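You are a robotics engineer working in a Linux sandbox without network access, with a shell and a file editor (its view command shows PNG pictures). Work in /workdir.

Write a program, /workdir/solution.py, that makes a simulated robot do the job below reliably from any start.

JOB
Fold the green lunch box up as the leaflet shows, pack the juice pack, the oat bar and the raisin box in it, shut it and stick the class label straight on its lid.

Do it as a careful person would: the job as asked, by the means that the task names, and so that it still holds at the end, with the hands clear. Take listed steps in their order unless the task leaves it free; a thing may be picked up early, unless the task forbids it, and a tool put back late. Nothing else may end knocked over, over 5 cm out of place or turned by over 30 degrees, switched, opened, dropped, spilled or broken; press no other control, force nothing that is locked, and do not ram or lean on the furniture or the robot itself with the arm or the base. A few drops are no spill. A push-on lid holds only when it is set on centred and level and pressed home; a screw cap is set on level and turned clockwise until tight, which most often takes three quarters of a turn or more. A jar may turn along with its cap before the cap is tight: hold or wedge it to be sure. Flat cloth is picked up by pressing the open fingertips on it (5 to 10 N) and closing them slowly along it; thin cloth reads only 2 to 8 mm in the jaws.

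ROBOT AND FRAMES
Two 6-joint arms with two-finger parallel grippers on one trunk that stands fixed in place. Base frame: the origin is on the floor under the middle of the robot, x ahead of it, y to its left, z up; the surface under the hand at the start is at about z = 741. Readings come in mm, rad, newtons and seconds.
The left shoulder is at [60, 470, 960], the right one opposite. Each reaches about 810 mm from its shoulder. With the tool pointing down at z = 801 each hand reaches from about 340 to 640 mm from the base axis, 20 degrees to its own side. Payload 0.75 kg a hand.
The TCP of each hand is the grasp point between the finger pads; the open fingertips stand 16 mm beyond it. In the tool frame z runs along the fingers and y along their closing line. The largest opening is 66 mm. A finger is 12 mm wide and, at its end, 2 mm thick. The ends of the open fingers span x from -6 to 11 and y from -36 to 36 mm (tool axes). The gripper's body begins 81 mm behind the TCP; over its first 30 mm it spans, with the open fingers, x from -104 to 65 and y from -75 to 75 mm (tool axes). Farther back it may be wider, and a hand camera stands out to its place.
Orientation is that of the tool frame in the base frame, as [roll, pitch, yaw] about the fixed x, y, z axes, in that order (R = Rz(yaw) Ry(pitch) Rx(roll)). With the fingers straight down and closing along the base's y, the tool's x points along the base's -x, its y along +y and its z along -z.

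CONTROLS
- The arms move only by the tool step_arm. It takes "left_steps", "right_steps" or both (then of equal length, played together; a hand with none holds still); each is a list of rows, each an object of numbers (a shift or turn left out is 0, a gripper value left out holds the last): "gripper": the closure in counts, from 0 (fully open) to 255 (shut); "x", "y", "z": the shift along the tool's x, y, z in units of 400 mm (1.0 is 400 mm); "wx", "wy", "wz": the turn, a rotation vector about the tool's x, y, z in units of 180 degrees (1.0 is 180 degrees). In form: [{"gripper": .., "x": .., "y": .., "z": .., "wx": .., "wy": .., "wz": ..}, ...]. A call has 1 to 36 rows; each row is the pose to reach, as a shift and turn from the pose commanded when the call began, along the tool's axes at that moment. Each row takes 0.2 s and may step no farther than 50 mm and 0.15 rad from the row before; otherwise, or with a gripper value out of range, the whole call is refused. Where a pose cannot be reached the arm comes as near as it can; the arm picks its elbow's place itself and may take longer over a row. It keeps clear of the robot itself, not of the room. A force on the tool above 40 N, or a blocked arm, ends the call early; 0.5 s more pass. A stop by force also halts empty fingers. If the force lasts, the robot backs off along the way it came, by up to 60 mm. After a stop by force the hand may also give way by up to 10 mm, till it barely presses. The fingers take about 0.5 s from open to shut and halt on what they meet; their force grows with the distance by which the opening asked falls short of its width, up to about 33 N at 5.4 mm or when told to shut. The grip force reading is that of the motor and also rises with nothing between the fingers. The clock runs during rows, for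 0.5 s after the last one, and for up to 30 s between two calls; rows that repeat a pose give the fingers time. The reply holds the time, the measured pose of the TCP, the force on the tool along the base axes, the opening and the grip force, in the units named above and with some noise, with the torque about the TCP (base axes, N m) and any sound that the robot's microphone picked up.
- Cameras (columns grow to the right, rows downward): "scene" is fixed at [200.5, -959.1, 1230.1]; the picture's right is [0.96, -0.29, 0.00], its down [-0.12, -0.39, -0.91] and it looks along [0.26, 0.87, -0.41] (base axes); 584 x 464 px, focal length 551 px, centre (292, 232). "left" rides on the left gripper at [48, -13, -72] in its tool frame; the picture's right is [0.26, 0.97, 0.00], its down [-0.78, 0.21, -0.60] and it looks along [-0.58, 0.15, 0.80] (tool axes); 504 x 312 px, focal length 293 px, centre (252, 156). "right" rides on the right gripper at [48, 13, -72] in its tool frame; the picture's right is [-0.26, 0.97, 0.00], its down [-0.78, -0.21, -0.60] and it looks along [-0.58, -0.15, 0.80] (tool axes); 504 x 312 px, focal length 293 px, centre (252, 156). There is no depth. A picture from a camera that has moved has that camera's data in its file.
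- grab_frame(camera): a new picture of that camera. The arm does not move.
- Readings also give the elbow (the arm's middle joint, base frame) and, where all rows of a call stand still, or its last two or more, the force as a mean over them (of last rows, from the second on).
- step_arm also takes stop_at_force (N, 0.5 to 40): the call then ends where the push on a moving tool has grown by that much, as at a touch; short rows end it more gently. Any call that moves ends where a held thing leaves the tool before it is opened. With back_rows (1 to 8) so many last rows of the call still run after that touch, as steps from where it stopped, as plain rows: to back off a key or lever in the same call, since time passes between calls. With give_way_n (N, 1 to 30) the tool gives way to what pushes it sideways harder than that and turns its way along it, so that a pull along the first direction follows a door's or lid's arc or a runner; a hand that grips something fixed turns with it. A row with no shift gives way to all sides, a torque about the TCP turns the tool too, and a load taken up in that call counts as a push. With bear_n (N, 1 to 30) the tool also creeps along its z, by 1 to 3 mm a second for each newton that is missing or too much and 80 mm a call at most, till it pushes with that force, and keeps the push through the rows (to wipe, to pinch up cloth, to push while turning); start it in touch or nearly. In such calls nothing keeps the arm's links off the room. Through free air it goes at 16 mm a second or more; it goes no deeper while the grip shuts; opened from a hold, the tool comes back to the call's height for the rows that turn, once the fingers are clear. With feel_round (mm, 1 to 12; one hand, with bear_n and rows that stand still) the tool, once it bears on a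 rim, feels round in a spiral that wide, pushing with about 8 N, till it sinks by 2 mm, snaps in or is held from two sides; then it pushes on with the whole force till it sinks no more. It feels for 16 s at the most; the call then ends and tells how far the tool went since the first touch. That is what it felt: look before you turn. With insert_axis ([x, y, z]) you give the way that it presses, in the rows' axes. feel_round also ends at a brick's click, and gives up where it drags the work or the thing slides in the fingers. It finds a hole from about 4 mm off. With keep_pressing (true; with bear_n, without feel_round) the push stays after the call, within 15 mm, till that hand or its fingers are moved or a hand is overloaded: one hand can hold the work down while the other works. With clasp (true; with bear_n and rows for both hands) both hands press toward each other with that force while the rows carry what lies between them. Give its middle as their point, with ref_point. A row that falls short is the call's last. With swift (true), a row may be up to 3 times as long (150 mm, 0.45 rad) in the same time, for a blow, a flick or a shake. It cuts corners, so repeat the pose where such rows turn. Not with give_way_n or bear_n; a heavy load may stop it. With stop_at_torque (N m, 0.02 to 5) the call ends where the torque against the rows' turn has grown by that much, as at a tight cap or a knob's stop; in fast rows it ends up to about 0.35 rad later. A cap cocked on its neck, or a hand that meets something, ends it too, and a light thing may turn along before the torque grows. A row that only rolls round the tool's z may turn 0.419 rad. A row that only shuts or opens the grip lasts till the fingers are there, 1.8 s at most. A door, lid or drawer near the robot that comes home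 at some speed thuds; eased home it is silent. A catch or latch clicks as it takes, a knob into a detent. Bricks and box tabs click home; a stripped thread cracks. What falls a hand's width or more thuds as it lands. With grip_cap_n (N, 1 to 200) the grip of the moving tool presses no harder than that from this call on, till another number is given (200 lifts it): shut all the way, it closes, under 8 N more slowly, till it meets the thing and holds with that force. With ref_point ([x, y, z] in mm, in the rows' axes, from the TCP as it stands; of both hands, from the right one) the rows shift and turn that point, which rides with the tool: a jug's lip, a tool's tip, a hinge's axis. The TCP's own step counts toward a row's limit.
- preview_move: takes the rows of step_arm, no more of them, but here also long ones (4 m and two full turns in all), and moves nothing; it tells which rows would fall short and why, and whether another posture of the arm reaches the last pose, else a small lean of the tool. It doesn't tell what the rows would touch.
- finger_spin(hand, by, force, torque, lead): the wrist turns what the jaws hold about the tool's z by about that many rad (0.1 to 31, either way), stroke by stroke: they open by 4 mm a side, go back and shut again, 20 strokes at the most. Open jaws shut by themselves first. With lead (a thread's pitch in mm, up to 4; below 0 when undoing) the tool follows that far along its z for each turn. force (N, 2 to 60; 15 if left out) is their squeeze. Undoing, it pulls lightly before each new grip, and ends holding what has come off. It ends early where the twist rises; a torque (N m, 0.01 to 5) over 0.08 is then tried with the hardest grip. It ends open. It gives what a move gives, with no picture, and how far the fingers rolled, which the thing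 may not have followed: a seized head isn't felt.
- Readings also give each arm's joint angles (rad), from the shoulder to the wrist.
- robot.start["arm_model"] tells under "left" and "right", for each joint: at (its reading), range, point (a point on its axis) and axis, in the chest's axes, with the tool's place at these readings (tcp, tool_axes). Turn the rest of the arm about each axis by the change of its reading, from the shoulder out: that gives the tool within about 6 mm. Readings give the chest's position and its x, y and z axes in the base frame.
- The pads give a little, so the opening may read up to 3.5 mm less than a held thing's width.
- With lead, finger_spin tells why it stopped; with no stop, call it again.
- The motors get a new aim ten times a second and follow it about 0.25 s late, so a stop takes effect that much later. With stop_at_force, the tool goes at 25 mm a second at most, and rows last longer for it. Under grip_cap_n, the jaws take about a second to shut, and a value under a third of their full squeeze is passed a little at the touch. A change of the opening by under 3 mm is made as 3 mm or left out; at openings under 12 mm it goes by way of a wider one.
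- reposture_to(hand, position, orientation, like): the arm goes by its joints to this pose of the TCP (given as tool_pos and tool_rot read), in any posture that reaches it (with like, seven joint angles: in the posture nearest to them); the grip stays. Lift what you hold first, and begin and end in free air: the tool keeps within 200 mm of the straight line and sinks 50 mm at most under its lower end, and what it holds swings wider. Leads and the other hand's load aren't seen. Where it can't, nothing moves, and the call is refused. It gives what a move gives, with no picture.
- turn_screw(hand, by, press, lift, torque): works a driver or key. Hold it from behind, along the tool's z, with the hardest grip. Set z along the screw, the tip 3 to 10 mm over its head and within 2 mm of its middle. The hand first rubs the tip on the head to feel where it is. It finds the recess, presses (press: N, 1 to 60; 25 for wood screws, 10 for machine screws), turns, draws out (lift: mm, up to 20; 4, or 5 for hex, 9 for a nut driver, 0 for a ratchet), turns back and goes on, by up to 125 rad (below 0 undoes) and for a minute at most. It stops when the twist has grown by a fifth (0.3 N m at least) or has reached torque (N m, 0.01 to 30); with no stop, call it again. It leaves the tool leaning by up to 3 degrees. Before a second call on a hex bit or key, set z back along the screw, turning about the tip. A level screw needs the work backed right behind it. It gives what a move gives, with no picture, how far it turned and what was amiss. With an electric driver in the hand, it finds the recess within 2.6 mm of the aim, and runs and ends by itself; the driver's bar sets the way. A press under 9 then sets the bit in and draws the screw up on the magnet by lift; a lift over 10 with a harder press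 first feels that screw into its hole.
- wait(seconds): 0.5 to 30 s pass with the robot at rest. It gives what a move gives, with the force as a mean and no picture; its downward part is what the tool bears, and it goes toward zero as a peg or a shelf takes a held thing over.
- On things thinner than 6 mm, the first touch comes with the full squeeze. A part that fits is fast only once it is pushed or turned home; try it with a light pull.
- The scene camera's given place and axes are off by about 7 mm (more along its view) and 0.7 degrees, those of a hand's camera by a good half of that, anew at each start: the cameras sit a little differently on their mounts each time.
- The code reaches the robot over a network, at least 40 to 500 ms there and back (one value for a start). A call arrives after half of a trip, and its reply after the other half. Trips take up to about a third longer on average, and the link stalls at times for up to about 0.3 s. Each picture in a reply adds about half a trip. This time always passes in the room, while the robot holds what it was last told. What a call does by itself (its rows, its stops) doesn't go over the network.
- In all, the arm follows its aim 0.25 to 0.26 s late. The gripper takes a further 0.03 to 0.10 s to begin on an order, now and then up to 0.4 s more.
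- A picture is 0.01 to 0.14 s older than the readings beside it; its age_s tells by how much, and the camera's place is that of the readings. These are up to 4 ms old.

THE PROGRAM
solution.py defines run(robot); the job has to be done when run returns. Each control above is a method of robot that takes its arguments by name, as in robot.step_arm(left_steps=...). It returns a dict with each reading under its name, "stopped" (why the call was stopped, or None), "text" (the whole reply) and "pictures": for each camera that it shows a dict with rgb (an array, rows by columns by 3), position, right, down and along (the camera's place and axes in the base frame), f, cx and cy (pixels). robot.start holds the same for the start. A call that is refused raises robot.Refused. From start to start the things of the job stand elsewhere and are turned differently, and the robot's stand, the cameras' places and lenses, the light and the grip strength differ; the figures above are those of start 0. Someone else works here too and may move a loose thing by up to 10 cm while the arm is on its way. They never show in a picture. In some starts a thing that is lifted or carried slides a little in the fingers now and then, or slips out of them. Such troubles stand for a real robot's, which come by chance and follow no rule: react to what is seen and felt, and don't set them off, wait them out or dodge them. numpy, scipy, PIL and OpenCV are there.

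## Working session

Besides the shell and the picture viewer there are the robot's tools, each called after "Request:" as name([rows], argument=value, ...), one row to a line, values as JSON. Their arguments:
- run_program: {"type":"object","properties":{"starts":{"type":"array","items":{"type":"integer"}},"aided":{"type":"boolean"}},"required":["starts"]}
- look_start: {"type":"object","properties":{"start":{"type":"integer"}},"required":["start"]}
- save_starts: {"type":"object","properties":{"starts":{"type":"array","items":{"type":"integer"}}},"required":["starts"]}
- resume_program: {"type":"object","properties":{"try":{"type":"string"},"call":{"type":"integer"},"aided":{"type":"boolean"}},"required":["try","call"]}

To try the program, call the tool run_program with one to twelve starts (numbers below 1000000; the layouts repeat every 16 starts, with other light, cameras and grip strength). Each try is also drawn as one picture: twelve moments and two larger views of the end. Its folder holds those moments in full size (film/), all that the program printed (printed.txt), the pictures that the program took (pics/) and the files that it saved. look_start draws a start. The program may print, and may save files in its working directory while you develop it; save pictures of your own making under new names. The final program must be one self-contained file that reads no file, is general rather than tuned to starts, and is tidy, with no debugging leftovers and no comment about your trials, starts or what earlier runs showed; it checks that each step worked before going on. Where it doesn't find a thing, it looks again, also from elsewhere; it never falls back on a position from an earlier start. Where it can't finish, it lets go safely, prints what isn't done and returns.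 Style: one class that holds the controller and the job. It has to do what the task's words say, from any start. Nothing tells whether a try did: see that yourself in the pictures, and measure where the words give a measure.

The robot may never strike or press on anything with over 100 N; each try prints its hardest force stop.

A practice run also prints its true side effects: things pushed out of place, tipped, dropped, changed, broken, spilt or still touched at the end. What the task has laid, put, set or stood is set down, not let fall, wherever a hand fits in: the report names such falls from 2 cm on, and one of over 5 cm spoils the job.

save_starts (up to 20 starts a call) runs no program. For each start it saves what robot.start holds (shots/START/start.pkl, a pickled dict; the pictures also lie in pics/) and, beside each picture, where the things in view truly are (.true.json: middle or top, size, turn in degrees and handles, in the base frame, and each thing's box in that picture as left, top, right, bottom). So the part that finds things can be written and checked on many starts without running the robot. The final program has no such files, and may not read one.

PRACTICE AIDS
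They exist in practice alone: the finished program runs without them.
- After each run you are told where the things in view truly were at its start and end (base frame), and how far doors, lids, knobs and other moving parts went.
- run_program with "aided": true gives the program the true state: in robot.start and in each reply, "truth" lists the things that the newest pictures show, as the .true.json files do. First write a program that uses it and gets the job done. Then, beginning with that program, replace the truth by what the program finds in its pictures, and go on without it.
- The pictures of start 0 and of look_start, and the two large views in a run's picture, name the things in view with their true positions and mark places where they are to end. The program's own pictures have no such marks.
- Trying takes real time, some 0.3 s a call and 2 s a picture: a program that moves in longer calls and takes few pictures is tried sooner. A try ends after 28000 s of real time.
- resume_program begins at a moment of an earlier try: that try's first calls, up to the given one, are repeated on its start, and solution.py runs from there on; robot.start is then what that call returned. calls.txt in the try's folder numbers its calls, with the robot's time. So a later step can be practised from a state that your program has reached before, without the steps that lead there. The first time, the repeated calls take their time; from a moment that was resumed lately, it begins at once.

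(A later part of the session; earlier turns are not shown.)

```bash
cd /workdir; dev/o.sh MARKX
```

```text
# 070_start0
obs0 190 sr ok 97/104 mv 1 0  | d[-1.6 -4.4 -0.8] 0.3 t0 fr=64 rfe=67 rt=1 ri=0
DO 190 t450 fold the right outer creasing r 94 6 10 1 @481 -115 -68 r550/-109
obs1 196 sr ok 124/128 mv 4 0 ro:43 | d[-2.3 -3.6 -0.7] 0.0 t0 fr=63 rfe=74 rt=1
== MARK s196 196 t 463.8 cpu 2
obs2 199 sr ok 133/141 mv 1 -0  | d[-2.3 -5.  -0.7] 0.1 t0 rt=1
DO 199 t474 slide the box sliding r [63 63] -28 0 1 @478 -113 -68 r550/-109
obs3 205 sr ok 106/111 mv 3 -0  | d[ 1.4 -4.7 -0.7] 0.3 t0 rfe=74 rt=1
obs4 209 sl ok 119/126 mv 1 0  | d[ 0.9 -3.7 -0.5] 0.2 t0 
DO 209 t496 fold the left outer creasing l 94 -6 -10 -1 @414 -77 -98 r651/-41
obs5 215 sl ok 114/120 mv 4 -0 lo:42 | d[ 0.7 -2.5 -0.4] -0.4 t0 lfe=75 lbe=68
== MARK s215 215 t 514.8 cpu 8
obs6 219 sr ok 95/102 mv 2 -0  | d[ 0.5 -4.1 -0.3] -0.3 t0 lbe=68 rfe=73 rbe=66 ro=39 rt=1
DO 219 t529 slide the box sliding r [64 64] 28 -25 -1 @412 -80 -99 r525/-147
obs7 225 sr ok 100/106 mv 1 1 fr:58 | d[-5.6 -3.7 -0.2] -0.8 t0 fr=64 ro=39
obs8 228 sr ok 156/165 mv 1 -0  | d[-5.1 -3.4 -0.3] -0.8 t0 
DO 228 t545 lock the left wall rolling r 22 -1 @490 -80 -47 r580/-89
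obs9 289 sr ok 121/180 mv 28 2 ba:66 | d[-1.1 -2.7 -0.3] 1.2 t0 fr=67 lbe=69 lo=51 lt=35 li=66
== MARK s289 289 t 802.4 cpu 16
obs10 292 sr ok 146/160 mv 3 1  | d[-3.8 -2.6 -0.3] 0.2 t0 lbe=69
DO 292 t805 lock the left wall rolling r 22 -1 @512 -102 -44 r583/-83
obs11 313 sr ok 117/143 mv 16 -3 fr:62 lt:37 li:69 | d[-5.8 -2.8 -0.3] -0.4 t0 fr=67 lfe=57 lo=35 lt=29 li=53
== MARK s313 313 t 838.7 cpu 17
obs12 316 sr ok 196/205 mv 1 -0  | d[-5.2 -2.9 -0.4] -0.1 t0 
DO 316 t842 lock the left wall rolling r 22 -1 @496 -99 -48 r572/-88
obs13 337 sr ok 141/160 mv 4 2 fr:61 | d[-4.5 -2.8 -0.4] -0.5 t0 fr=66 lo=17 li=56
== MARK s337 337 t 873.8 cpu 19
obs14 340 sr ok 143/152 mv 1 -0 rfe:73 | d[-3.8 -3.4 -0.4] -0.2 t0 rt=1 ri=1
DO 340 t883 slide the box sliding r [65 65] 28 0 1 @497 -101 -46 r572/-86
obs15 346 sr ok 107/111 mv 0 -0 rbe:63 | d[-1.9 -5.5 -0.4] 0.6 t0 rbe=66 ri=1
obs16 350 sl ok 110/115 mv 1 0  | d[-1.9 -4.5 -0.3] 0.3 t0 
DO 350 t903 fold the left outer creasing l 94 -6 0 -1 @476 -3 -75 r630/-27
obs17 355 sl ok 92/109 mv 24 2 fr:64 lo:41 | d[-1.2 -4.9 -0.3] -0.4 t0 fr=66 lfe=64 lo=20 lt=38 li=66
== MARK s355 355 t 913.6 cpu 25
obs18 358 sl ok 114/116 mv 1 -0  | d[-1.5 -5.4 -0.3] -0.3 t0 fr=66
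DO 358 t915 fold the left outer creasing l 94 -6 0 -1 @487 -25 -74 r653/-24
obs19 363 sl ok 105/131 mv 23 2 fr:62 lo:3 | d[-1.2 -5.4 -0.3] 0.0 t0 fr=64 lfe=75 lbe=67 lo=25 lt=4 li=78
== MARK s363 363 t 930.4 cpu 25
obs20 367 sr ok 111/113 mv 1 -0  | d[-1.9 -6.2 -0.3] 0.2 t0 rfe=73 rbe=66 ri=0
DO 367 t945 slide the box sliding r [61 61] 28 0 1 @497 -46 -72 r609/-116
obs21 373 sr ok 116/121 mv 1 -0  | d[-1.7 -6.3 -0.3] 0.0 t0 rfe=73 ri=0
obs22 377 sl ok 128/134 mv 1 0  | d[-1.4 -5.5 -0.3] -0.1 t0 lbe=67
DO 377 t965 fold the left outer creasing l 94 -6 0 -1 @456 -27 -82 r635/-30
obs23 382 sl ok 124/126 mv 27 2 ba:60 | d[-1.1 -4.6 -0.2] -0.1 t0 
== MARK s382 382 t 980.3 cpu 31
obs24 385 sl ok 133/136 mv 1 -0  | d[-1.7 -5.  -0.2] 0.0 t0 
DO 385 t982 fold the left outer creasing l 94 -6 0 -1 @462 -54 -80 r660/-28
obs25 390 sl ok 127/132 mv 28 3  | d[-1.7 -5.1 -0.2] 0.5 t0 
== MARK s390 390 t 997.2 cpu 32
obs26 394 sr ok 105/111 mv 1 -0  | d[-1.8 -5.8 -0.2] 0.6 t0 rfe=73 rbe=66 ri=0
DO 394 t1011 slide the box sliding r [61 61] 28 0 -1 @471 -80 -78 r566/-121
obs27 400 sr ok 104/107 mv 3 -0  | d[-0.  -7.6 -0.2] -0.3 t0 lbe=68 rfe=73 rbe=66 ri=0
obs28 404 sl ok 129/131 mv 2 -0  | d[-1.2 -5.8 -0.2] -0.1 t0 lbe=68
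DO 404 t1031 fold the left outer creasing l 94 -6 0 -1 @472 -23 -78 r642/-28
obs29 409 sl ok 126/129 mv 28 2  | d[-1.5 -5.6 -0.2] -0.4 t0 lbe=68 lw=-13
== MARK s409 409 t 1046.2 cpu 38
obs30 412 sl ok 130/135 mv 1 -0  | d[-2.2 -5.7 -0.2] -0.3 t0 lbe=68 lw=-13
DO 412 t1048 fold the left outer creasing l 94 -6 0 -1 @481 -50 -76 r669/-25
obs31 417 sl ok 128/138 mv 29 3  | d[-1.2 -6.2 -0.2] -0.1 t0 ba=56 lbe=68 lw=-13
== MARK s417 417 t 1063.0 cpu 39
obs32 421 sr ok 121/128 mv 1 -0  | d[-2.3 -6.5 -0.2] -0.0 t0 lbe=68 rbe=66
DO 421 t1078 slide the box sliding r [60 60] -28 0 1 @493 -77 -73 r584/-115
obs33 427 sr ok 121/125 mv 3 -0  | d[-1.  -5.7 -0.1] -0.0 t0 lbe=68
obs34 431 sl ok 125/130 mv 1 -0  | d[-0.1 -5.8 -0.2] 0.0 t0 lbe=68 lw=-13
DO 431 t1100 fold the left outer creasing l 94 -6 -10 -1 @450 -56 -93 r655/-40
obs35 436 sl ok 118/123 mv 36 3  | d[ 0.9 -5.1 -0.2] -0.2 t0 lbe=68 lw=-13
== MARK s436 436 t 1110.3 cpu 45
obs36 439 sl ok 126/131 mv 1 -0  | d[ 0.2 -5.5 -0.2] -0.1 t0 lbe=68 lw=-13
DO 439 t1112 fold the left outer creasing l 94 -6 -10 -1 @452 -93 -90 r686/-35
obs37 444 sl ok 125/129 mv 31 3  | d[-0.5 -5.6 -0.1] 0.1 t0 lbe=68 lw=-13
== MARK s444 444 t 1127.5 cpu 46
obs38 448 sr ok 126/129 mv 1 0  | d[-1.3 -5.6 -0.2] 0.0 t0 rbe=65 rt=0 ri=0
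DO 448 t1142 slide the box sliding r [60 60] 28 0 1 @457 -124 -87 r526/-128
obs39 454 sr ok 109/112 mv 1 -0  | d[-0.2 -5.3 -0.2] 0.3 t0 rt=0 ri=0
obs40 458 sl ok 118/122 mv 0 0  | d[ 0.1 -5.3 -0.2] 0.2 t0 lw=-13
DO 458 t1163 fold the left outer creasing l 94 -6 -10 -1 @436 -64 -97 r653/-42
obs41 463 sl ok 124/129 mv 29 3  | d[ 1.4 -4.9 -0.2] 0.1 t0 lw=-13
== MARK s463 463 t 1178.5 cpu 53
obs42 466 sl ok 130/136 mv 1 -0  | d[ 0.6 -5.3 -0.1] 0.2 t0 lw=-13
DO 466 t1180 fold the left outer creasing l 94 -6 -10 -1 @436 -94 -94 r678/-38
obs43 471 sl ok 128/130 mv 35 3  | d[ 0.3 -5.9 -0.1] -0.1 t0 fr=60 lw=-13
== MARK s471 471 t 1190.8 cpu 53
obs44 475 sr ok 135/137 mv 1 0  | d[-0.3 -5.5 -0.1] -0.2 t0 rbe=65 ro=35 rt=0 ri=0
DO 475 t1205 slide the box sliding r [61 61] 28 0 1 @437 -129 -91 r508/-133
obs45 481 sr ok 116/118 mv 1 -0  | d[ 1.4 -5.5 -0.1] 0.0 t0 rbe=65 rt=0 ri=0
obs46 485 sl ok 120/124 mv 1 -0  | d[ 1.  -5.8 -0.1] 0.1 t0 lw=-13
DO 485 t1226 fold the left outer creasing l 94 -6 -10 -1 @398 -90 -101 r654/-42
obs47 490 sl ok 118/121 mv 37 5  | d[ 0.6 -6.3 -0.1] 0.4 t0 lbe=62 lw=-13
== MARK s490 490 t 1236.2 cpu 60
obs48 493 sl ok 127/131 mv 1 -0  | d[-0.3 -6.6 -0. ] 0.4 t0 fr=61 lw=-13
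DO 493 t1238 fold the left outer creasing l 94 -6 -10 -1 @399 -128 -96 r687/-36
obs49 498 sl ok 130/133 mv 37 4 ba:60 | d[ 0.1 -6.4 -0. ] 0.3 t0 lbe=61 lw=-13 ri=0
== MARK s498 498 t 1248.4 cpu 60
obs50 502 sr ok 140/144 mv 1 0  | d[-0.3 -6.   0. ] 0.1 t0 rbe=65 ro=34 rt=0 ri=0
DO 502 t1263 slide the box sliding r [63 63] 28 0 1 @401 -166 -92 r457/-134
obs51 508 sr ok 115/117 mv 1 0 ro:34 | d[ 1.5 -6.   0. ] -0.1 t0 lo=25 rbe=65
obs52 512 sl ok 111/115 mv 1 0  | d[ 1. -6.  0.] -0.2 t0 lw=-13
DO 512 t1284 fold the left outer creasing l 94 -6 -10 -1 @400 -86 -102 r652/-43
obs53 517 sl ok 112/116 mv 36 4  | d[ 0.9 -5.7  0.1] -0.4 t0 lw=-13
== MARK s517 517 t 1294.2 cpu 66
obs54 520 sl ok 122/127 mv 1 -0  | d[ 0.  -5.9  0.1] -0.3 t0 lw=-13
DO 520 t1296 fold the left outer creasing l 94 -6 -10 -1 @399 -123 -98 r683/-37
obs55 525 sl ok 124/126 mv 37 3  | d[ 0.9 -5.6  0.1] 0.3 t0 lo=25 lw=-13
== MARK s525 525 t 1306.7 cpu 67
obs56 529 sr ok 134/136 mv 0 0  | d[ 0.5 -5.3  0.1] 0.1 t0 rbe=65
DO 529 t1321 slide the box sliding r [64 64] 28 0 1 @398 -160 -94 r459/-137
obs57 535 sr ok 114/118 mv 1 -1  | d[ 1.7 -5.4  0.1] -0.2 t0 lo=24 rbe=65 rt=0
obs58 539 sl ok 112/117 mv 0 0  | d[ 1.5 -5.5  0.1] -0.3 t0 lw=-13
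DO 539 t1342 fold the left outer creasing l 94 -6 -10 -1 @399 -81 -105 r647/-46
obs59 544 sl ok 114/117 mv 28 3 ba:57 | d[ 1.1 -5.9  0.1] -0.2 t0 lbe=68 lw=-13
== MARK s544 544 t 1357.1 cpu 73
obs60 547 sl ok 124/128 mv 1 -0  | d[ 0.5 -6.2  0.1] -0.1 t0 lw=-13
DO 547 t1359 fold the left outer creasing l 94 -6 -10 -1 @395 -110 -102 r670/-42
obs61 552 sl ok 123/125 mv 31 3  | d[ 0.9 -5.   0.2] -0.3 t0 lw=-13
== MARK s552 552 t 1374.2 cpu 74
obs62 556 sr ok 129/133 mv 0 -0 lbe:71 | d[ 1.3 -5.2  0.1] -0.1 t0 lbe=68 rfe=73 rbe=65 rt=0
DO 556 t1387 slide the box sliding r [65 65] 28 0 -1 @393 -141 -99 r469/-144
obs63 562 sr ok 135/142 mv 1 -0  | d[ 3.1 -5.8  0.1] 0.1 t0 lbe=68 rfe=73
obs64 566 sl ok 120/127 mv 1 0  | d[ 2.  -5.1  0.1] -0.1 t0 lbe=68 lw=-13
DO 566 t1406 fold the left outer creasing l 94 -6 -10 -1 @372 -103 -109 r652/-48
obs65 571 sl ok 118/123 mv 29 3  | d[ 1.8 -5.6  0.1] -0.0 t0 lbe=68 li=78 lw=-13
== MARK s571 571 t 1421.2 cpu 79
obs66 574 sl ok 126/133 mv 1 -0  | d[ 0.9 -5.9  0.1] 0.1 t0 lbe=68 li=78 lw=-13
DO 574 t1423 fold the left outer creasing l 94 -6 -10 -1 @366 -132 -106 r675/-43
obs67 579 sl ok 128/133 mv 31 3  | d[ 1.3 -5.5  0.2] -0.1 t0 lbe=68 li=78 lw=-13
== MARK s579 579 t 1438.0 cpu 80
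obs68 583 sr ok 108/113 mv 0 -0  | d[ 1.1 -5.1  0.2] 0.1 t0 lbe=68 lw=-13 rfe=73 rbe=65
DO 583 t1452 drag the box dragging r 30 1 @361 -162 -103 r431/-149
obs69 589 sr ok 103/109 mv 15 -0 lbe:67 | d[ 1.4 -5.4  0.2] 0.4 t0 li=78 lw=-13 rfe=73 rbe=65
obs70 593 sl ok 123/129 mv 0 0  | d[ 0.9 -5.4  0.2] 0.2 t0 li=78 lw=-13
DO 593 t1470 fold the left outer creasing l 94 -6 -10 -1 @369 -115 -103 r662/-41
obs71 598 sl ok 122/125 mv 30 3  | d[ 1.4 -5.1  0.2] 0.4 t0 lbe=68 li=78 lw=-12
== MARK s598 598 t 1485.4 cpu 85
obs72 601 sl ok 130/133 mv 1 -0  | d[ 0.9 -5.4  0.2] 0.6 t0 lbe=68 lw=-12
DO 601 t1487 fold the left outer creasing l 94 -6 -10 -1 @365 -146 -101 r688/-37
obs73 606 sl ok 132/136 mv 36 4  | d[ 0.4 -5.5  0.2] 0.6 t0 fr=65 lo=26 li=78 lw=-12
== MARK s606 606 t 1497.7 cpu 86
obs74 610 sr ok 160/165 mv 0 0  | d[ 0.4 -5.5  0.3] 0.5 t0 li=78 rbe=65 ro=35
DO 610 t1512 slide the box sliding r [66 66] -28 0 1 @365 -182 -96 r419/-140
obs75 616 sr ok 121/130 mv 2 -0  | d[ 1.9 -5.2  0.3] -0.1 t0 li=78
obs76 620 sl ok 118/126 mv 0 0  | d[ 1.6 -5.1  0.3] -0.2 t0 li=78 lw=-12
DO 620 t1534 fold the left outer creasing l 94 -6 -10 -1 @363 -104 -107 r649/-45
obs77 625 sl ok 115/119 mv 36 4  | d[ 1.5 -5.5  0.3] -0.3 t0 lbe=64 lo=25 li=78 lw=-12
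== MARK s625 625 t 1544.2 cpu 91
obs78 628 sl ok 125/130 mv 1 -0  | d[ 0.8 -5.9  0.3] -0.2 t0 lbe=64 lw=-12
DO 628 t1546 fold the left outer creasing l 94 -6 -10 -1 @359 -141 -103 r680/-39
obs79 633 sl ok 122/126 mv 36 4 ba:60 | d[ 1.8 -4.9  0.3] 0.2 t0 lbe=60 lo=25 lw=-12 rt=0
== MARK s633 633 t 1556.8 cpu 92
obs80 637 sr ok 111/114 mv 1 -0  | d[ 1.3 -4.4  0.3] 0.3 t0 fr=66 lw=-12 rbe=65
DO 637 t1572 drag the box dragging r 30 1 @356 -176 -99 r417/-144
obs81 643 sr ok 107/110 mv 15 -0  | d[ 1.2 -6.2  0.4] 0.6 t0 li=78 lw=-12 rbe=65
obs82 647 sl ok 128/132 mv 1 0  | d[ 1.  -5.3  0.4] 0.4 t0 li=78 lw=-12
DO 647 t1591 fold the left outer creasing l 94 -6 0 -1 @379 -91 -99 r645/-39
obs83 652 sl ok 125/128 mv 34 2 lo:27 | d[ 1.2 -4.5  0.4] -0.1 t0 fr=66 lbe=66 li=79 lw=-12
== MARK s652 652 t 1600.9 cpu 97
obs84 655 sl ok 122/126 mv 1 -0  | d[ 0.4 -5.1  0.4] -0.0 t0 fr=66 lw=-12
DO 655 t1603 fold the left outer creasing l 94 -6 -10 -1 @375 -125 -98 r673/-36
obs85 660 sl ok 120/125 mv 36 4  | d[ 0.9 -5.2  0.4] 0.4 t0 lw=-12
== MARK s660 660 t 1613.5 cpu 97
obs86 664 sr ok 132/139 mv 0 -0  | d[ 1.2 -5.   0.4] 0.4 t0 fr=66 lfe=74 lbe=65 rfe=72 rbe=65
DO 664 t1627 slide the box sliding r [67 67] 28 0 -1 @375 -161 -94 r441/-139
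obs87 670 sr ok 136/144 mv 2 -0 lfe:74 | d[ 2.8 -6.2  0.4] -0.2 t0 rfe=72
obs88 674 sl ok 115/120 mv 1 0  | d[ 1.8 -5.5  0.4] -0.3 t0 lbe=65 lw=-12
DO 674 t1646 fold the left outer creasing l 94 -6 -10 -1 @375 -105 -105 r655/-43
obs89 679 sl ok 116/119 mv 30 3  | d[ 1.9 -5.4  0.4] -0.3 t0 lfe=71 li=78 lw=-12
== MARK s679 679 t 1661.2 cpu 104
obs90 682 sl ok 126/129 mv 1 -0  | d[ 1.3 -5.7  0.4] -0.2 t0 lfe=71 lw=-12
DO 682 t1663 fold the left outer creasing l 94 -6 -10 -1 @371 -135 -102 r680/-39
obs91 687 sl ok 124/127 mv 31 3  | d[ 1.3 -5.2  0.4] 0.1 t0 fr=66 lw=-12
== MARK s687 687 t 1678.0 cpu 104
obs92 691 sr ok 134/139 mv 0 -0 lbe:71 | d[ 1.5 -5.2  0.3] 0.3 t0 lbe=68 rfe=72 rbe=65
DO 691 t1690 slide the box sliding r [68 68] 28 0 -1 @368 -165 -99 r433/-144
obs93 697 sr ok 129/136 mv 3 -1  | d[ 2.2 -5.5  0.3] -0.2 t0 lbe=68 li=78 rfe=72
obs94 701 sl ok 113/118 mv 1 0  | d[ 1.2 -4.8  0.3] -0.4 t0 lbe=68 lw=-12
DO 701 t1710 fold the left outer creasing l 94 -6 -10 -1 @367 -109 -110 r656/-47
obs95 706 sl ok 117/123 mv 29 3  | d[ 1.6 -5.4  0.3] 0.3 t0 lbe=68 li=78 lw=-12
== MARK s706 706 t 1725.5 cpu 110
obs96 709 sl ok 129/135 mv 1 -0  | d[ 1.1 -5.8  0.3] 0.4 t0 lbe=68
DO 709 t1727 fold the left outer creasing l 94 -6 -10 -1 @361 -139 -106 r679/-43
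obs97 714 sl ok 127/134 mv 29 3  | d[ 1.9 -4.9  0.3] 0.0 t0 lbe=68 li=78 lw=-12
== MARK s714 714 t 1742.5 cpu 111
obs98 718 sr ok 107/114 mv 0 -0  | d[ 1.6 -4.5  0.3] 0.3 t0 lbe=68 lw=-12 rfe=72 rbe=65
DO 718 t1757 drag the box dragging r 30 1 @357 -167 -103 r424/-149
obs99 724 sr ok 106/111 mv 15 -1 lbe:68 | d[ 1.7 -5.6  0.3] 0.5 t0 li=78 lw=-12 rfe=72 rbe=65
obs100 728 sl ok 121/125 mv 1 0  | d[ 1.2 -5.7  0.3] 0.4 t0 li=78 lw=-12
DO 728 t1775 fold the left outer creasing l 94 -6 -10 -1 @365 -121 -103 r665/-41
obs101 733 sl ok 120/123 mv 35 3  | d[ 1.2 -5.1  0.3] 0.1 t0 fr=66 li=78 lw=-12
== MARK s733 733 t 1785.8 cpu 116
obs102 737 sr ok 107/110 mv 1 -0  | d[ 0.6 -4.8  0.3] 0.3 t0 fr=66 lw=-12 rfe=72 rbe=65
DO 737 t1801 drag the box dragging r 30 1 @360 -156 -100 r434/-147
obs103 743 sr ok 108/112 mv 11 -1  | d[ 1.6 -5.5  0.4] 0.7 t0 li=78 lw=-12 rbe=65
obs104 747 sl ok 119/122 mv 1 0  | d[ 1.1 -5.1  0.4] 0.5 t0 li=78 lw=-12
DO 747 t1819 fold the left outer creasing l 94 -6 -10 -1 @381 -107 -101 r660/-40
obs105 752 sl ok 120/122 mv 29 3  | d[ 1.1 -5.1  0.4] 0.1 t0 li=78 lw=-12
== MARK s752 752 t 1834.0 cpu 121
obs106 755 sl ok 127/129 mv 1 -0  | d[ 0.3 -5.5  0.4] 0.3 t0 li=78 lw=-12
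DO 755 t1836 fold the left outer creasing l 94 -6 -10 -1 @380 -136 -97 r686/-35
obs107 760 sl ok 134/138 mv 37 4  | d[ 0.1 -5.6  0.4] -0.1 t0 lbe=64 li=78 lw=-12
== MARK s760 760 t 1846.6 cpu 122
== MARK end 760 t 1846.6 cpu 122
```

```bash
cd /workdir; cat > /tmp/t.py <<'E'
def st(j,tag,*names):
    j.snap('scene'); T=j.robot.truth; b=T['green lunch box']
    print(tag,j.robot.n,'w%.1f'%j.width(),'box',apply(inv(j.footing()),vec(*b['centre']))[:2].round(),round(wrap(b['yaw']-j.state[YAW])),b['tilt'],*['%s=%.1f'%(abbr(n),T[TN[n]]['now']) for n in TN if any(k in n for k in names)],(np.array(j.reply[j.hand+'_contact_force'])@j.footing()[:3,:3]).round())
def tray(j,n=36,until=None,most=2):
    j.tries.clear()
    for k in range(n):
        S=j.tray_strokes()
        if not S or until and until in S[0].name: return
        if any(c>(5 if s.startswith('lift') else most) for s,c in j.tries.items() if 'box' not in s): return print('GIVE UP',dict(j.tries))
        j.perform(*S); j.mark('s%d'%j.robot.n)
E
sed -i 's/| cut -c1-${W:-230}; done/| cut -c1-${W:-200} | head -${N:-70}; done/' dev/o.sh
cat /tmp/t.py > /tmp/b.py; cat >> /tmp/b.py <<'E'
def test(j):
    j.cheat=True
    for peak in (160,175,190):
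        def plan(start, x, lean, flip):
            keys=through((max(j.angle('front'),start),0),(126,0),(140,35),(peak,peak-98),(peak,peak-98),(140,35),(126,0),(95,0))
            return dict(j.grip_legs('front',(x,-112.7),lean-90,flip,[j.pose_of('front',{'front':a}) for a,_ in keys],keys[:,1]))
        def act(legs,**v):
            j.move(legs['enter'], stride=12); j.move(legs['grip'], stride=8, dwell=2); L=legs['lead']; k=int(np.argmax([o for _,o in L]))+1
            j.move(L[:k],dwell=2); st(j,peak,'front','outer'); j.move(L[k:]); j.move(legs['leave']); st(j,'rest','front'); j.expect({'front':80}); j.note(j.robot.wait(seconds=10)); st(j,'later','front')
        j.perform(Stroke('fold',plan,act,choices(start=(38,62),x=(35,-35),lean=(0,25,-25),flip=(1,-1)),j.carried_by('front')))
E
python3 dev/build.py 068_start0 s63 < /tmp/b.py; python3 dev/mock.py 0
```

```text
resume 068_start0 63
START 0 cpu 2 pics 21
DO 66 t4 fold <locals> r 62 35 25 1 @356 -131 -60 r450/-109
160 70 w23.1 box [-3. -5.] 0 0 fr=22.7 lfe=0.1 lo=0.1 rfe=0.0 ro=0.0 [-0.  1. -0.]
rest 73 w66.0 box [-3. -5.] 0 0 fr=22.7 lfe=0.1 rfe=0.0 [-0.  1. -0.]
later 77 w66.0 box [-3. -5.] 0 0 fr=22.7 lfe=0.1 rfe=0.0 [-0.  1. -0.]
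DO 80 t17 fold <locals> r 38 35 0 1 @356 -131 -60 r450/-109
175 84 w25.7 box [-3. -5.] 0 0 fr=22.7 lfe=0.1 lo=0.1 rfe=0.0 ro=0.0 [-0.  1. -0.]
rest 87 w66.0 box [-3. -5.] 0 0 fr=22.7 lfe=0.1 rfe=0.0 [-0.  1. -0.]
later 91 w66.0 box [-3. -5.] 0 0 fr=22.7 lfe=0.1 rfe=0.0 [-0.  1. -0.]
DO 94 t31 fold <locals> r 38 35 0 1 @356 -131 -60 r450/-109
190 98 w27.1 box [-3. -5.] 0 0 fr=22.7 lfe=0.1 lo=0.1 rfe=0.0 ro=0.0 [-0.  1. -0.]
rest 101 w66.0 box [-3. -5.] 0 0 fr=22.7 lfe=0.1 rfe=0.0 [-0.  1. -0.]
later 105 w66.0 box [-3. -5.] 0 0 fr=22.7 lfe=0.1 rfe=0.0 [-0.  1. -0.]
== MARK end 105 t 44.6 cpu 2
```

Request:
resume_program(try="068_start0", call=63, aided=true)

```text
start 0: the program ran to its end; ended at 219 s after 42 calls; force stops 0; side effects: none; picture: runs/071_start0/film.png
truly, at the start (base frame, mm): green lunch box middle [346.0, -134.0, 742.0], turned -60.0 degrees; juice pack middle [426.0, -389.0, 756.0], turned 12.0 degrees; green lunch box inside top [350.0, -132.0, 744.0], turned -60.0 degrees; oat bar middle [534.0, -466.0, 749.0], turned 138.0 degrees; raisin box middle [294.0, -412.0, 750.0], turned 49.0 degrees; class label middle [629.0, 252.0, 816.0], turned -122.0 degrees; green lunch box left outer wall middle [282.0, -24.0, 742.0], turned to -0.0 degrees (shut 90.0, open 0.0); green lunch box left wall top middle [266.0, 4.0, 742.0], turned to 0.0 degrees (shut 90.0, open 0.0); green lunch box left inner wall middle [250.0, 32.0, 742.0], turned to 0.0 degrees (shut 90.0, open 0.0); green lunch box left front ear middle [216.0, -72.0, 742.0], turned to -0.0 degrees (shut 90.0, open 0.0); green lunch box left back ear middle [358.0, 9.0, 742.0], turned to 0.0 degrees (shut 90.0, open 0.0); green lunch box front wall middle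 [274.0, -176.0, 742.0], turned to 0.0 degrees (shut 90.0, open 0.0); green lunch box back wall middle [418.0, -93.0, 742.0], turned to -0.0 degrees (shut 90.0, open 0.0); green lunch box left lid wing middle [435.0, 42.0, 742.0], turned to 0.0 degrees (shut 90.0, open 0.0); green lunch box right front ear middle [335.0, -278.0, 742.0], turned to -0.0 degrees (shut 90.0, open 0.0); green lunch box lid middle [489.0, -52.0, 742.0], turned to -0.0 degrees (shut 90.0, open 0.0)
truly, at the end (base frame, mm): green lunch box middle [420.0, -97.0, 742.0], turned -54.0 degrees; juice pack middle [426.0, -389.0, 756.0], turned 12.0 degrees; green lunch box inside top [423.0, -94.0, 744.0], turned -54.0 degrees; oat bar middle [534.0, -466.0, 749.0], turned 138.0 degrees; raisin box middle [294.0, -412.0, 750.0], turned 49.0 degrees; green lunch box right front ear middle [434.0, -233.0, 766.0], turned to 0.0 degrees (shut 90.0, open 0.0); green lunch box front wall middle [364.0, -137.0, 767.0], turned to 59.6 degrees (shut 90.0, open 0.0); green lunch box right outer wall middle [494.0, -200.0, 742.0], turned to 0.0 degrees (shut 90.0, open 0.0); green lunch box right wall top middle [513.0, -227.0, 742.0], turned to 0.1 degrees (shut 90.0, open 0.0); green lunch box right inner wall middle [531.0, -253.0, 742.0], turned to 0.0 degrees (shut 90.0, open 0.0); green lunch box right back ear middle [555.0, -146.0, 743.0], turned to 1.2 degrees (shut 90.0, open 0.0); green lunch box back wall middle [488.0, -48.0, 742.0], turned to 0.1 degrees (shut 90.0, open 0.0); green lunch box left front ear middle [296.0, -40.0, 766.0], turned to 0.1 degrees (shut 90.0, open 0.0); green lunch box left outer wall middle [346.0, 7.0, 742.0], turned to 0.0 degrees (shut 90.0, open 0.0); green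 lunch box left wall top middle [327.0, 33.0, 742.0], turned to 0.0 degrees (shut 90.0, open 0.0); green lunch box left back ear middle [417.0, 47.0, 742.0], turned to 0.2 degrees (shut 90.0, open 0.0)
truly, parts that move: green lunch box left outer wall turns from 90 (shut) to 0 (open) degrees: -0 at the start, -0 to 0.1 on the way, 0 at the end; green lunch box left wall top turns from 90 (shut) to 0 (open) degrees: 0 at the start, 0 to 0 on the way, 0 at the end; green lunch box left inner wall turns from 90 (shut) to 0 (open) degrees: 0 at the start, 0 to 0 on the way, 0 at the end; green lunch box left front ear turns from 90 (shut) to 0 (open) degrees: -0 at the start, -0 to 0.1 on the way, 0.1 at the end; green lunch box left back ear turns from 90 (shut) to 0 (open) degrees: 0 at the start, 0 to 0.2 on the way, 0.2 at the end; green lunch box front wall turns from 90 (shut) to 0 (open) degrees: 0 at the start, 0 to 84.1 on the way, 59.6 at the end; green lunch box back wall turns from 90 (shut) to 0 (open) degrees: -0 at the start, -0 to 4.7 on the way, 0.1 at the end; green lunch box left lid wing turns from 90 (shut) to 0 (open) degrees: 0 at the start, 0 to 0 on the way, 0 at the end
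```

```bash
cd /workdir; dev/o.sh
```

```text
# 071_start0
DO 66 t120 fold <locals> r 62 35 25 1 @357 -131 -60 r450/-109
160 70 w23.2 box [-1. 65.] 0 0 fr=65.0 lfe=0.1 lo=0.0 rfe=0.0 ro=0.0 [ 0. 10. -3.]
rest 73 w66.1 box [-1. 19.] 1 0 fr=57.6 lfe=0.1 rfe=0.0 [-1.  1. -5.]
later 77 w66.1 box [-4. -7.] 0 0 fr=57.6 lfe=0.1 rfe=0.0 [ 0.  1. -5.]
DO 80 t153 fold <locals> r 38 35 25 1 @381 -121 -59 r474/-106
175 84 w25.5 box [-4. 64.] 3 0 fr=68.9 lfe=0.1 lo=0.0 rfe=0.0 ro=0.0 [ 1. -0.  8.]
rest 87 w65.8 box [-2. 20.] 3 0 fr=58.8 lfe=0.1 rfe=0.0 [ 0.  1. -6.]
later 91 w65.8 box [-4. -6.] 1 0 fr=58.8 lfe=0.1 rfe=0.0 [-0.  0. -6.]
DO 94 t187 fold <locals> r 38 35 25 1 @405 -109 -57 r499/-103
190 98 w25.8 box [-5. 68.] 1 0 fr=67.9 lfe=0.1 lo=0.0 rfe=0.0 ro=0.0 [ 3. -0. 19.]
rest 101 w66.1 box [-2. 19.] 3 0 fr=59.6 lfe=0.1 rfe=0.0 [-0.  1. -6.]
later 105 w66.1 box [-4. -6.] 1 0 fr=59.6 lfe=0.1 rfe=0.0 [-1.  0. -6.]
== MARK end 105 t 218.7 cpu 6
```

```bash
cd /workdir; cat /tmp/t.py > /tmp/b.py; cat >> /tmp/b.py <<'E'
def test(j):
    j.cheat=True
    for peak,push in ((160,6),(172,10),(178,20)):
        def plan(start, x, lean, flip):
            keys=through((max(j.angle('front'),start),0),(132,0),(peak,peak-132),(132,0),(95,0))
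            L=j.grip_legs('front',(x,-112.7),lean-90,flip,[j.pose_of('front',{'front':a}) for a,_ in keys],keys[:,1],depth=14)
            a=np.flatnonzero(keys[:,1])[0]-1; k=keys[:,1].argmax(); W=[(p,0) for p,_ in L['lead']]
            return dict(enter=L['enter'],grip=L['grip'],a=W[:a],b=W[a:k],c=W[k:],leave=L['leave'])
        def act(legs,**v):
            j.move(legs['enter'], stride=12); j.move(legs['grip'], stride=8, dwell=2)
            j.move(legs['a']); st(j,132,'front','back');  j.move(legs['b'],push=push,dwell=1); st(j,peak,'front','outer'); j.snap(j.hand); j.move(legs['b'][-1:],push=push,dwell=5); st(j,peak,'front','outer')
            j.move(legs['c']); j.move(legs['leave']); st(j,'rest','front'); j.expect({'front':80})
        j.perform(Stroke('fold',plan,act,choices(start=(38,62),x=(35,-35),lean=(0,25,-25),flip=(1,-1)),j.carried_by('front')))
E
python3 dev/build.py 068_start0 s63 < /tmp/b.py; python3 dev/mock.py 0 | tail -3
```

```text
resume 068_start0 63
rest 112 w66.0 box [-3. -5.] 0 0 fr=22.7 lfe=0.1 rfe=0.0 [-0.  1. -0.]
== MARK end 114 t 39.8 cpu 2
```

Request:
resume_program(try="068_start0", call=63, aided=true)

```text
start 0: the program ran to its end; ended at 150 s after 25 calls; force stops 1, the hardest at 40 N; side effects: lunch box front is still touched; picture: runs/072_start0/film.png
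truly, at the start (base frame, mm): green lunch box middle [346.0, -134.0, 742.0], turned -60.0 degrees; juice pack middle [426.0, -389.0, 756.0], turned 12.0 degrees; green lunch box inside top [350.0, -132.0, 744.0], turned -60.0 degrees; oat bar middle [534.0, -466.0, 749.0], turned 138.0 degrees; raisin box middle [294.0, -412.0, 750.0], turned 49.0 degrees; class label middle [629.0, 252.0, 816.0], turned -122.0 degrees; green lunch box left outer wall middle [282.0, -24.0, 742.0], turned to -0.0 degrees (shut 90.0, open 0.0); green lunch box left wall top middle [266.0, 4.0, 742.0], turned to 0.0 degrees (shut 90.0, open 0.0); green lunch box left inner wall middle [250.0, 32.0, 742.0], turned to 0.0 degrees (shut 90.0, open 0.0); green lunch box left front ear middle [216.0, -72.0, 742.0], turned to -0.0 degrees (shut 90.0, open 0.0); green lunch box left back ear middle [358.0, 9.0, 742.0], turned to 0.0 degrees (shut 90.0, open 0.0); green lunch box front wall middle [274.0, -176.0, 742.0], turned to 0.0 degrees (shut 90.0, open 0.0); green lunch box back wall middle [418.0, -93.0, 742.0], turned to -0.0 degrees (shut 90.0, open 0.0); green lunch box left lid wing middle [435.0, 42.0, 742.0], turned to 0.0 degrees (shut 90.0, open 0.0); green lunch box right front ear middle [335.0, -278.0, 742.0], turned to -0.0 degrees (shut 90.0, open 0.0); green lunch box lid middle [489.0, -52.0, 742.0], turned to -0.0 degrees (shut 90.0, open 0.0)
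truly, at the end (base frame, mm): green lunch box middle [370.0, -118.0, 742.0], turned -61.0 degrees; juice pack middle [426.0, -389.0, 756.0], turned 12.0 degrees; green lunch box inside top [374.0, -116.0, 744.0], turned -61.0 degrees; oat bar middle [534.0, -466.0, 749.0], turned 138.0 degrees; raisin box middle [294.0, -412.0, 750.0], turned 49.0 degrees; class label middle [629.0, 252.0, 816.0], turned -122.0 degrees; green lunch box front wall middle [342.0, -134.0, 761.0], turned to 139.9 degrees (shut 90.0, open 0.0); green lunch box right front ear middle [397.0, -239.0, 763.0], turned to -10.7 degrees (shut 90.0, open 0.0); green lunch box right outer wall middle [433.0, -229.0, 742.0], turned to 0.3 degrees (shut 90.0, open 0.0); green lunch box back wall middle [443.0, -77.0, 742.0], turned to 0.0 degrees (shut 90.0, open 0.0); green lunch box right wall top middle [448.0, -258.0, 743.0], turned to 0.0 degrees (shut 90.0, open 0.0); green lunch box right back ear middle [499.0, -182.0, 743.0], turned to 0.6 degrees (shut 90.0, open 0.0); green lunch box left front ear middle [282.0, -32.0, 763.0], turned to -10.7 degrees (shut 90.0, open 0.0); green lunch box right inner wall middle [464.0, -285.0, 743.0], turned to -0.0 degrees (shut 90.0, open 0.0); green lunch box left outer wall middle [308.0, -7.0, 742.0], turned to 0.1 degrees (shut 90.0, open 0.0); green lunch box lid middle [514.0, -38.0, 742.0], turned to -0.0 degrees (shut 90.0, open 0.0)
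truly, parts that move: green lunch box left outer wall turns from 90 (shut) to 0 (open) degrees: -0 at the start, -0 to 0.2 on the way, 0.1 at the end; green lunch box left wall top turns from 90 (shut) to 0 (open) degrees: 0 at the start, 0 to 0 on the way, 0 at the end; green lunch box left inner wall turns from 90 (shut) to 0 (open) degrees: 0 at the start, 0 to 0 on the way, -0 at the end; green lunch box left front ear turns from 90 (shut) to 0 (open) degrees: -0 at the start, -16.4 to 0.1 on the way, -10.7 at the end; green lunch box left back ear turns from 90 (shut) to 0 (open) degrees: 0 at the start, 0 to 0.2 on the way, 0.2 at the end; green lunch box front wall turns from 90 (shut) to 0 (open) degrees: 0 at the start, 0 to 144.2 on the way, 139.9 at the end; green lunch box back wall turns from 90 (shut) to 0 (open) degrees: -0 at the start, -0 to 3.1 on the way, 0 at the end; green lunch box left lid wing turns from 90 (shut) to 0 (open) degrees: 0 at the start, 0 to 0 on the way, 0 at the end
```

```bash
cd /workdir; dev/o.sh
```

```text
# 072_start0
DO 66 t120 fold <locals> r 62 35 25 1 @357 -131 -60 r450/-109
132 70 w2.6 box [-2.  1.] 0 1 fr=128.3 ba=0.5 lfe=0.1 lbe=0.2 rfe=0.0 rbe=0.5 [ 1. -9.  4.]
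160 72 w3.5 box [-3.  9.] -1 0 fr=141.4 lfe=-7.4 lo=0.0 rfe=-7.4 ro=0.0 [  3. -15.  28.]
160 75 w4.1 box [-3.  9.] -1 0 fr=144.2 lfe=-16.4 lo=0.0 rfe=-16.4 ro=0.0 [  3. -10.  26.]
rest 78 w66.1 box [-3. -0.] 1 0 fr=80.5 lfe=-3.4 rfe=-3.4 [-0.  1. -5.]
DO 83 t140 fold <locals> r 38 35 25 1 @362 -128 -60 r456/-108
132 87 w2.3 box [-3. -3.] 0 1 fr=130.4 ba=0.5 lfe=-3.4 lbe=0.2 rfe=-3.4 rbe=0.6 [  0. -11.   4.]
  ! 88 stopped in row 8 (right hand): the force on the tool passed its limit at 40 N (the readings are from after the
test:1580 perform:1530 perform:889 act:1528 act:1578 move:1517 move:353 drive:328 Setback('stopped in row 8 (right hand): the force on the tool passed its limit at 40 N (the readings are from after th
== MARK end 88 t 150.2 cpu 3
```

```bash
cd /workdir; ls runs | tr '\n' ' '; echo; cut -c1-170 runs/065_start12/out.txt | head -30; echo; cut -c1-170 runs/064_start12/out.txt | head -40
```

```text
002_start11 003_start11 004_start11 005_start11 005_start8 006_start11 007_start11 008_start11 009_start11 010_start11 011_start11 012_start11 013_start11 013_start14 014_start11 015_start11 016_start11 017_start11 018_start11 019_start11 020_start11 021_start11 022_start11 023_start11 024_start11 024_start12 025_start12 026_start12 027_start12 028_start12 029_start12 030_start12 031_start12 032_start12 033_start12 034_start12 035_start12 036_start12 037_start12 038_start12 039_start12 040_start12 041_start12 042_start12 043_start12 044_start12 045_start12 046_start12 047_start12 048_start12 049_start12 050_start12 051_start12 052_start12 053_start12 054_start12 055_start12 056_start12 057_start12 058_start12 059_start12 060_start12 061_start12 062_start12 063_start12 064_start12 065_start12 068_start0 068_start12 068_start13 068_start2 069_start13 070_start0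 071_start0 072_start0 
start z34.9 lid8 292 w8.5 box [ 0. -5.] -1 1 fr=79.6 ba=79.7 lfe=90.0 lbe=90.0 lo=90.5 lt=55.6 li=122.8 [-1. -2. 12.]
ease z27.1 lid9 294 w12.8 box [ -3. -10.] 0 0 fr=79.9 ba=80.0 lfe=89.9 lbe=89.9 lo=90.4 lt=53.1 li=120.1 [1. 4. 1.]
shut z28.1 lid9 296 w8.0 box [  3. -12.] 0 2 fr=80.1 ba=80.2 lfe=89.9 lbe=89.9 lo=90.5 lt=57.4 li=122.0 [ 2.  4. -6.]
push z26.7 lid9 298 w8.0 box [  3. -13.] -1 1 fr=80.3 ba=80.3 lfe=89.9 lbe=89.9 lo=90.4 lt=58.6 li=120.9 [-1. -3. 19.]
lean94 z26.5 lid9 301 w8.2 box [  3. -13.] -1 0 fr=80.9 ba=81.0 lfe=89.9 lbe=89.9 lo=90.4 lt=61.4 li=118.2 [ 1. -2. 17.]
lean97 z26.3 lid9 303 w8.8 box [  3. -13.] -1 0 fr=81.3 ba=81.3 lfe=90.0 lbe=90.0 lo=90.4 lt=63.7 li=116.1 [-2. -3. 15.]
lean101 z25.9 lid9 305 w10.0 box [  3. -13.] -1 0 fr=81.6 ba=81.6 lfe=90.0 lbe=90.0 lo=90.4 lt=66.8 li=113.2 [-3. -2. 16.]
lean104 z25.6 lid9 307 w12.0 box [  3. -13.] 0 0 fr=82.0 ba=82.1 lfe=90.0 lbe=90.0 lo=90.5 lt=72.1 li=108.1 [-2. -0. 15.]
lean108 z25.6 lid9 309 w14.5 box [  3. -13.] 0 0 fr=82.5 ba=82.5 lfe=90.0 lbe=90.0 lo=90.5 lt=77.3 li=103.0 [-2. -1. 17.]
  ! 310 heard: click, click
lean111 z24.9 lid8 311 w16.5 box [  3. -13.] 0 0 fr=83.2 ba=83.2 lfe=90.0 lbe=90.0 lo=90.5 lt=81.6 li=98.8 [-4. -3. 16.]
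lean115 z24.3 lid7 313 w19.2 box [  3. -13.] 0 0 fr=83.8 ba=83.6 lfe=90.0 lbe=90.0 lo=90.5 lt=84.5 li=96.0 [-4. -3. 16.]
lean118 z23.8 lid6 315 w22.0 box [  4. -14.] 0 0 fr=84.4 ba=84.0 lfe=90.0 lbe=90.0 lo=90.5 lt=88.6 li=91.9 [-4. -3. 16.]
ease z33.3 lid7 317 w41.8 box [  3. -13.] 0 3 fr=87.4 ba=86.9 lfe=89.4 lbe=89.4 lo=89.5 lt=87.4 li=91.9 [ 2.  1. -6.]
== MARK end 317 t 686.4 cpu 2

start z34.9 292 w8.5 box [ 0. -5.] -1 1 fr=79.6 ba=79.7 lfe=90.0 lbe=90.0 lo=90.5 lt=55.7 li=122.8 [-1. -2. 12.]
ease z29.8 294 w13.0 box [-3. -6.] -1 0 fr=79.9 ba=79.9 lfe=89.9 lbe=89.9 lo=90.3 lt=52.4 li=120.0 [-3. -1.  6.]
floor z10.1 296 w13.0 box [-4. -5.] 0 0 fr=80.1 ba=80.1 lfe=89.9 lbe=89.9 lo=90.3 lt=55.2 li=120.1 [-2. -1.  4.]
up z15.4 299 w12.8 box [-1. -5.] 0 1 fr=80.3 ba=80.3 lfe=89.9 lbe=89.9 lo=90.3 lt=55.7 li=119.7 [ 0.  2. -6.]
shut z16.7 301 w8.0 box [ 1. -4.] 0 1 fr=80.4 ba=80.4 lfe=89.9 lbe=89.9 lo=90.4 lt=58.9 li=120.6 [ 1.  1. -1.]
push z10.5 303 w8.0 box [ -2. -11.] 0 1 fr=80.5 ba=80.5 lfe=89.9 lbe=89.9 lo=90.4 lt=59.4 li=120.1 [ 2.  3. 10.]
lean z9.2 305 w9.5 box [ 0. -9.] 0 0 fr=81.0 ba=81.0 lfe=90.0 lbe=90.0 lo=90.5 lt=63.8 li=116.0 [-5. -6. 11.]
wait p42 z8.0 310 w9.5 box [ 0. -9.] 0 0 fr=81.4 ba=81.3 lfe=90.0 lbe=90.0 lo=90.4 lt=64.6 li=115.3 [-5. -3. 27.]
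wait p49 z8.0 314 w9.5 box [ 0. -9.] 0 0 fr=81.6 ba=81.4 lfe=90.0 lbe=90.0 lo=90.5 lt=65.7 li=114.2 [-7. -5. 30.]
wait p49 z8.0 316 w9.5 box [ 0. -9.] 0 0 fr=81.7 ba=81.5 lfe=90.0 lbe=90.0 lo=90.5 lt=65.8 li=114.0 [-7. -4. 29.]
wait p49 z8.0 318 w9.5 box [ 0. -9.] 0 0 fr=81.7 ba=81.5 lfe=90.0 lbe=90.0 lo=90.4 lt=66.0 li=113.9 [-6. -5. 29.]
wait p49 z8.0 320 w9.5 box [ 0. -9.] 1 0 fr=81.7 ba=81.5 lfe=90.0 lbe=90.0 lo=90.4 lt=66.1 li=113.8 [-6. -4. 29.]
wait p49 z7.9 322 w9.5 box [ 0. -9.] 1 0 fr=81.7 ba=81.5 lfe=90.0 lbe=90.0 lo=90.4 lt=66.2 li=113.7 [-6. -5. 30.]
wait p49 z7.9 324 w9.5 box [ 0. -9.] 1 0 fr=81.8 ba=81.5 lfe=90.0 lbe=90.0 lo=90.4 lt=66.3 li=113.6 [-6. -3. 30.]
wait p49 z7.9 326 w9.5 box [ 0. -9.] 1 0 fr=81.8 ba=81.5 lfe=90.0 lbe=90.0 lo=90.4 lt=66.4 li=113.5 [-6. -4. 30.]
wait p49 z7.9 328 w9.5 box [ 0. -9.] 1 0 fr=81.8 ba=81.5 lfe=90.0 lbe=90.0 lo=90.4 lt=66.5 li=113.4 [-6. -4. 30.]
wait p49 z7.9 330 w9.5 box [ 0. -9.] 1 0 fr=81.8 ba=81.5 lfe=90.0 lbe=90.0 lo=90.4 lt=66.6 li=113.3 [-5. -4. 30.]
  ! 331 stopped in row 2 (left hand): the force on the tool passed its limit at 51 N (the readings are from after the 
test:1319 mv:1279 move:1205 move:323 drive:298 Setback('stopped in row 2 (left hand): the force on the tool passed its limit at 51 N (the readings are from after the stop
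== MARK end 331 t 705.0 cpu 2
```

```bash
cd /workdir; for r in 049 050 052 054 056 058; do echo "# $r"; grep -E 'fr=' runs/${r}_start12/out.txt | grep -v ^obs | sed -E 's/ box \[[^]]*\] -?[0-9]+//; s/ l[fb]e=[0-9.]+//g' | cut -c1-110 | awk 'NR<=2 || NR%2==0' | head -11; done
```

```text
# 049
shut 209 w8.0 0 fr=81.1 ba=0.0 lo=90.3 lt=62.9 li=116.8 [ 4.  5. -5.]
near 212 w8.0 0 fr=81.2 ba=0.0 lo=90.3 lt=62.9 li=116.9 [ 4.  4. -6.]
x222 218 w8.0 1 fr=89.7 ba=-0.1 lo=90.3 lt=63.6 li=116.2 [ 3. 10. -7.]
ease 224 w18.2 0 fr=89.4 ba=-0.0 lo=89.2 lt=61.0 li=106.6 [-4. -4.  1.]
lean 230 w10.0 0 fr=89.3 ba=-0.0 lo=90.5 lt=77.3 li=103.1 [-2. -2.  8.]
# 050
shut 225 w8.0 0 fr=89.1 ba=-0.0 lo=90.2 lt=65.2 li=114.7 [ 3.  4. -7.]
lean100 228 w10.0 0 fr=89.2 ba=-0.0 lo=90.5 lt=77.5 li=102.9 [-1. -0. 10.]
lean112 234 w18.2 1 fr=89.2 ba=-0.0 lo=90.5 lt=80.2 li=100.3 [-6. -4. 10.]
lean124 240 w28.0 2 fr=89.2 ba=-0.0 lo=90.5 lt=81.1 li=99.4 [-8. -4. 14.]
back 246 w8.2 1 fr=89.2 ba=-0.0 lo=89.9 lt=73.1 li=107.1 [ 4.  6. -4.]
# 052
lean110 8 208 w17.0 0 fr=81.4 ba=-0.0 lo=90.5 lt=67.2 li=112.8 [-2.  2. 10.]
lean128 20 211 w32.2 0 fr=81.8 ba=0.0 lo=90.5 lt=69.4 li=110.7 [-4.  1. 15.]
wait 81 217 w32.5 0 fr=82.2 ba=0.0 lo=90.5 lt=69.6 li=110.6 [-6. -2. 17.]
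wait 143 223 w32.5 0 fr=82.2 ba=0.0 lo=90.5 lt=69.5 li=110.6 [-6. -2. 18.]
back 229 w8.0 1 fr=82.1 ba=0.0 lo=90.4 lt=58.3 li=121.2 [ 5.  6. -5.]
# 054
start 207 w8.0 1 fr=81.0 ba=-0.0 lo=90.4 lt=59.3 li=120.3 [0. 1. 4.]
ease 209 w14.0 1 fr=81.1 ba=0.0 lo=89.8 lt=60.0 li=112.7 [-1.  0. -6.]
ease 215 w13.5 0 fr=82.1 ba=-0.0 lo=89.8 lt=69.8 li=109.1 [ 5.  6. -4.]
ease 221 w14.5 0 fr=87.1 ba=0.0 lo=89.6 lt=79.1 li=100.1 [ 4.  6. -4.]
ease 227 w14.2 0 fr=87.5 ba=0.0 lo=89.5 lt=84.7 li=94.6 [ 4.  5. -4.]
ease 233 w14.5 0 fr=87.8 ba=0.0 lo=89.5 lt=91.6 li=87.7 [ 4.  6. -4.]
ease 239 w14.2 0 fr=87.8 ba=0.0 lo=89.5 lt=92.6 li=86.7 [ 4.  6. -5.]
open 246 w66.0 0 fr=87.9 ba=0.0 lo=89.5 lt=92.7 li=86.6 [-0. -0. -5.]
# 056
grip 203 w1.8 0 fr=77.4 ba=67.7 lo=66.0 lt=3.8 li=3.6 [ 0. -0. -7.]
curl 205 w1.8 0 fr=76.5 ba=66.6 lo=90.7 lt=20.0 li=28.4 [-6. -5.  2.]
slack 209 w33.0 0 fr=76.4 ba=66.5 lo=93.0 lt=57.6 li=28.9 [ 4.  5. -0.]
push 213 w46.0 0 fr=76.3 ba=65.7 lo=89.5 lt=55.9 li=57.7 [-3. -3.  3.]
push 217 w32.8 0 fr=76.3 ba=65.5 lo=90.2 lt=39.7 li=100.8 [-2. -5. 16.]
wait 221 w29.0 0 fr=76.3 ba=66.1 lo=89.2 lt=33.8 li=110.6 [-1. -8. 27.]
wait 225 w29.0 0 fr=76.3 ba=67.1 lo=89.2 lt=33.8 li=110.4 [-0. -7. 26.]
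wait 229 w29.5 0 fr=76.3 ba=67.7 lo=89.3 lt=32.3 li=111.0 [-2. -8. 29.]
wait 233 w29.5 0 fr=76.3 ba=67.7 lo=89.3 lt=31.8 li=111.3 [-2. -6. 25.]
left 238 w35.8 46 fr=75.0 ba=67.5 lo=88.1 lt=36.0 li=96.0 [ 0.  0. -5.]
# 058
start z33 244 w8.5 0 fr=79.9 ba=79.9 lo=90.5 lt=56.4 li=122.3 [-2. -1. 11.]
ease z41 246 w12.5 3 fr=80.0 ba=80.0 lo=90.4 lt=51.1 li=120.7 [ 2.  5. -6.]
push z31 250 w8.0 0 fr=80.4 ba=80.3 lo=90.4 lt=58.6 li=120.9 [-0. -1. 13.]
wait z32 254 w8.0 0 fr=80.7 ba=80.6 lo=90.4 lt=59.3 li=120.2 [-0. -2. 14.]
lean z30 258 w15.2 0 fr=81.2 ba=81.0 lo=90.4 lt=63.3 li=116.3 [-6. -4. 13.]
wait z30 262 w15.2 0 fr=81.3 ba=81.1 lo=90.4 lt=63.3 li=116.7 [-6. -4. 13.]
ease z52 268 w12.5 3 fr=79.7 ba=79.7 lo=90.3 lt=63.3 li=120.7 [-1. -2.  2.]
push z42 272 w8.0 2 fr=80.1 ba=80.1 lo=90.5 lt=63.3 li=121.9 [ 0. -1.  5.]
lean z43 276 w17.0 1 fr=81.2 ba=81.2 lo=90.5 lt=63.3 li=115.5 [-7. -4. 10.]
shut z23 283 w8.0 2 fr=80.1 ba=80.0 lo=90.5 lt=63.3 li=122.4 [-1.  0.  5.]
lean z22 287 w10.8 0 fr=81.0 ba=81.0 lo=90.5 lt=63.3 li=116.1 [-8. -9. 19.]
```

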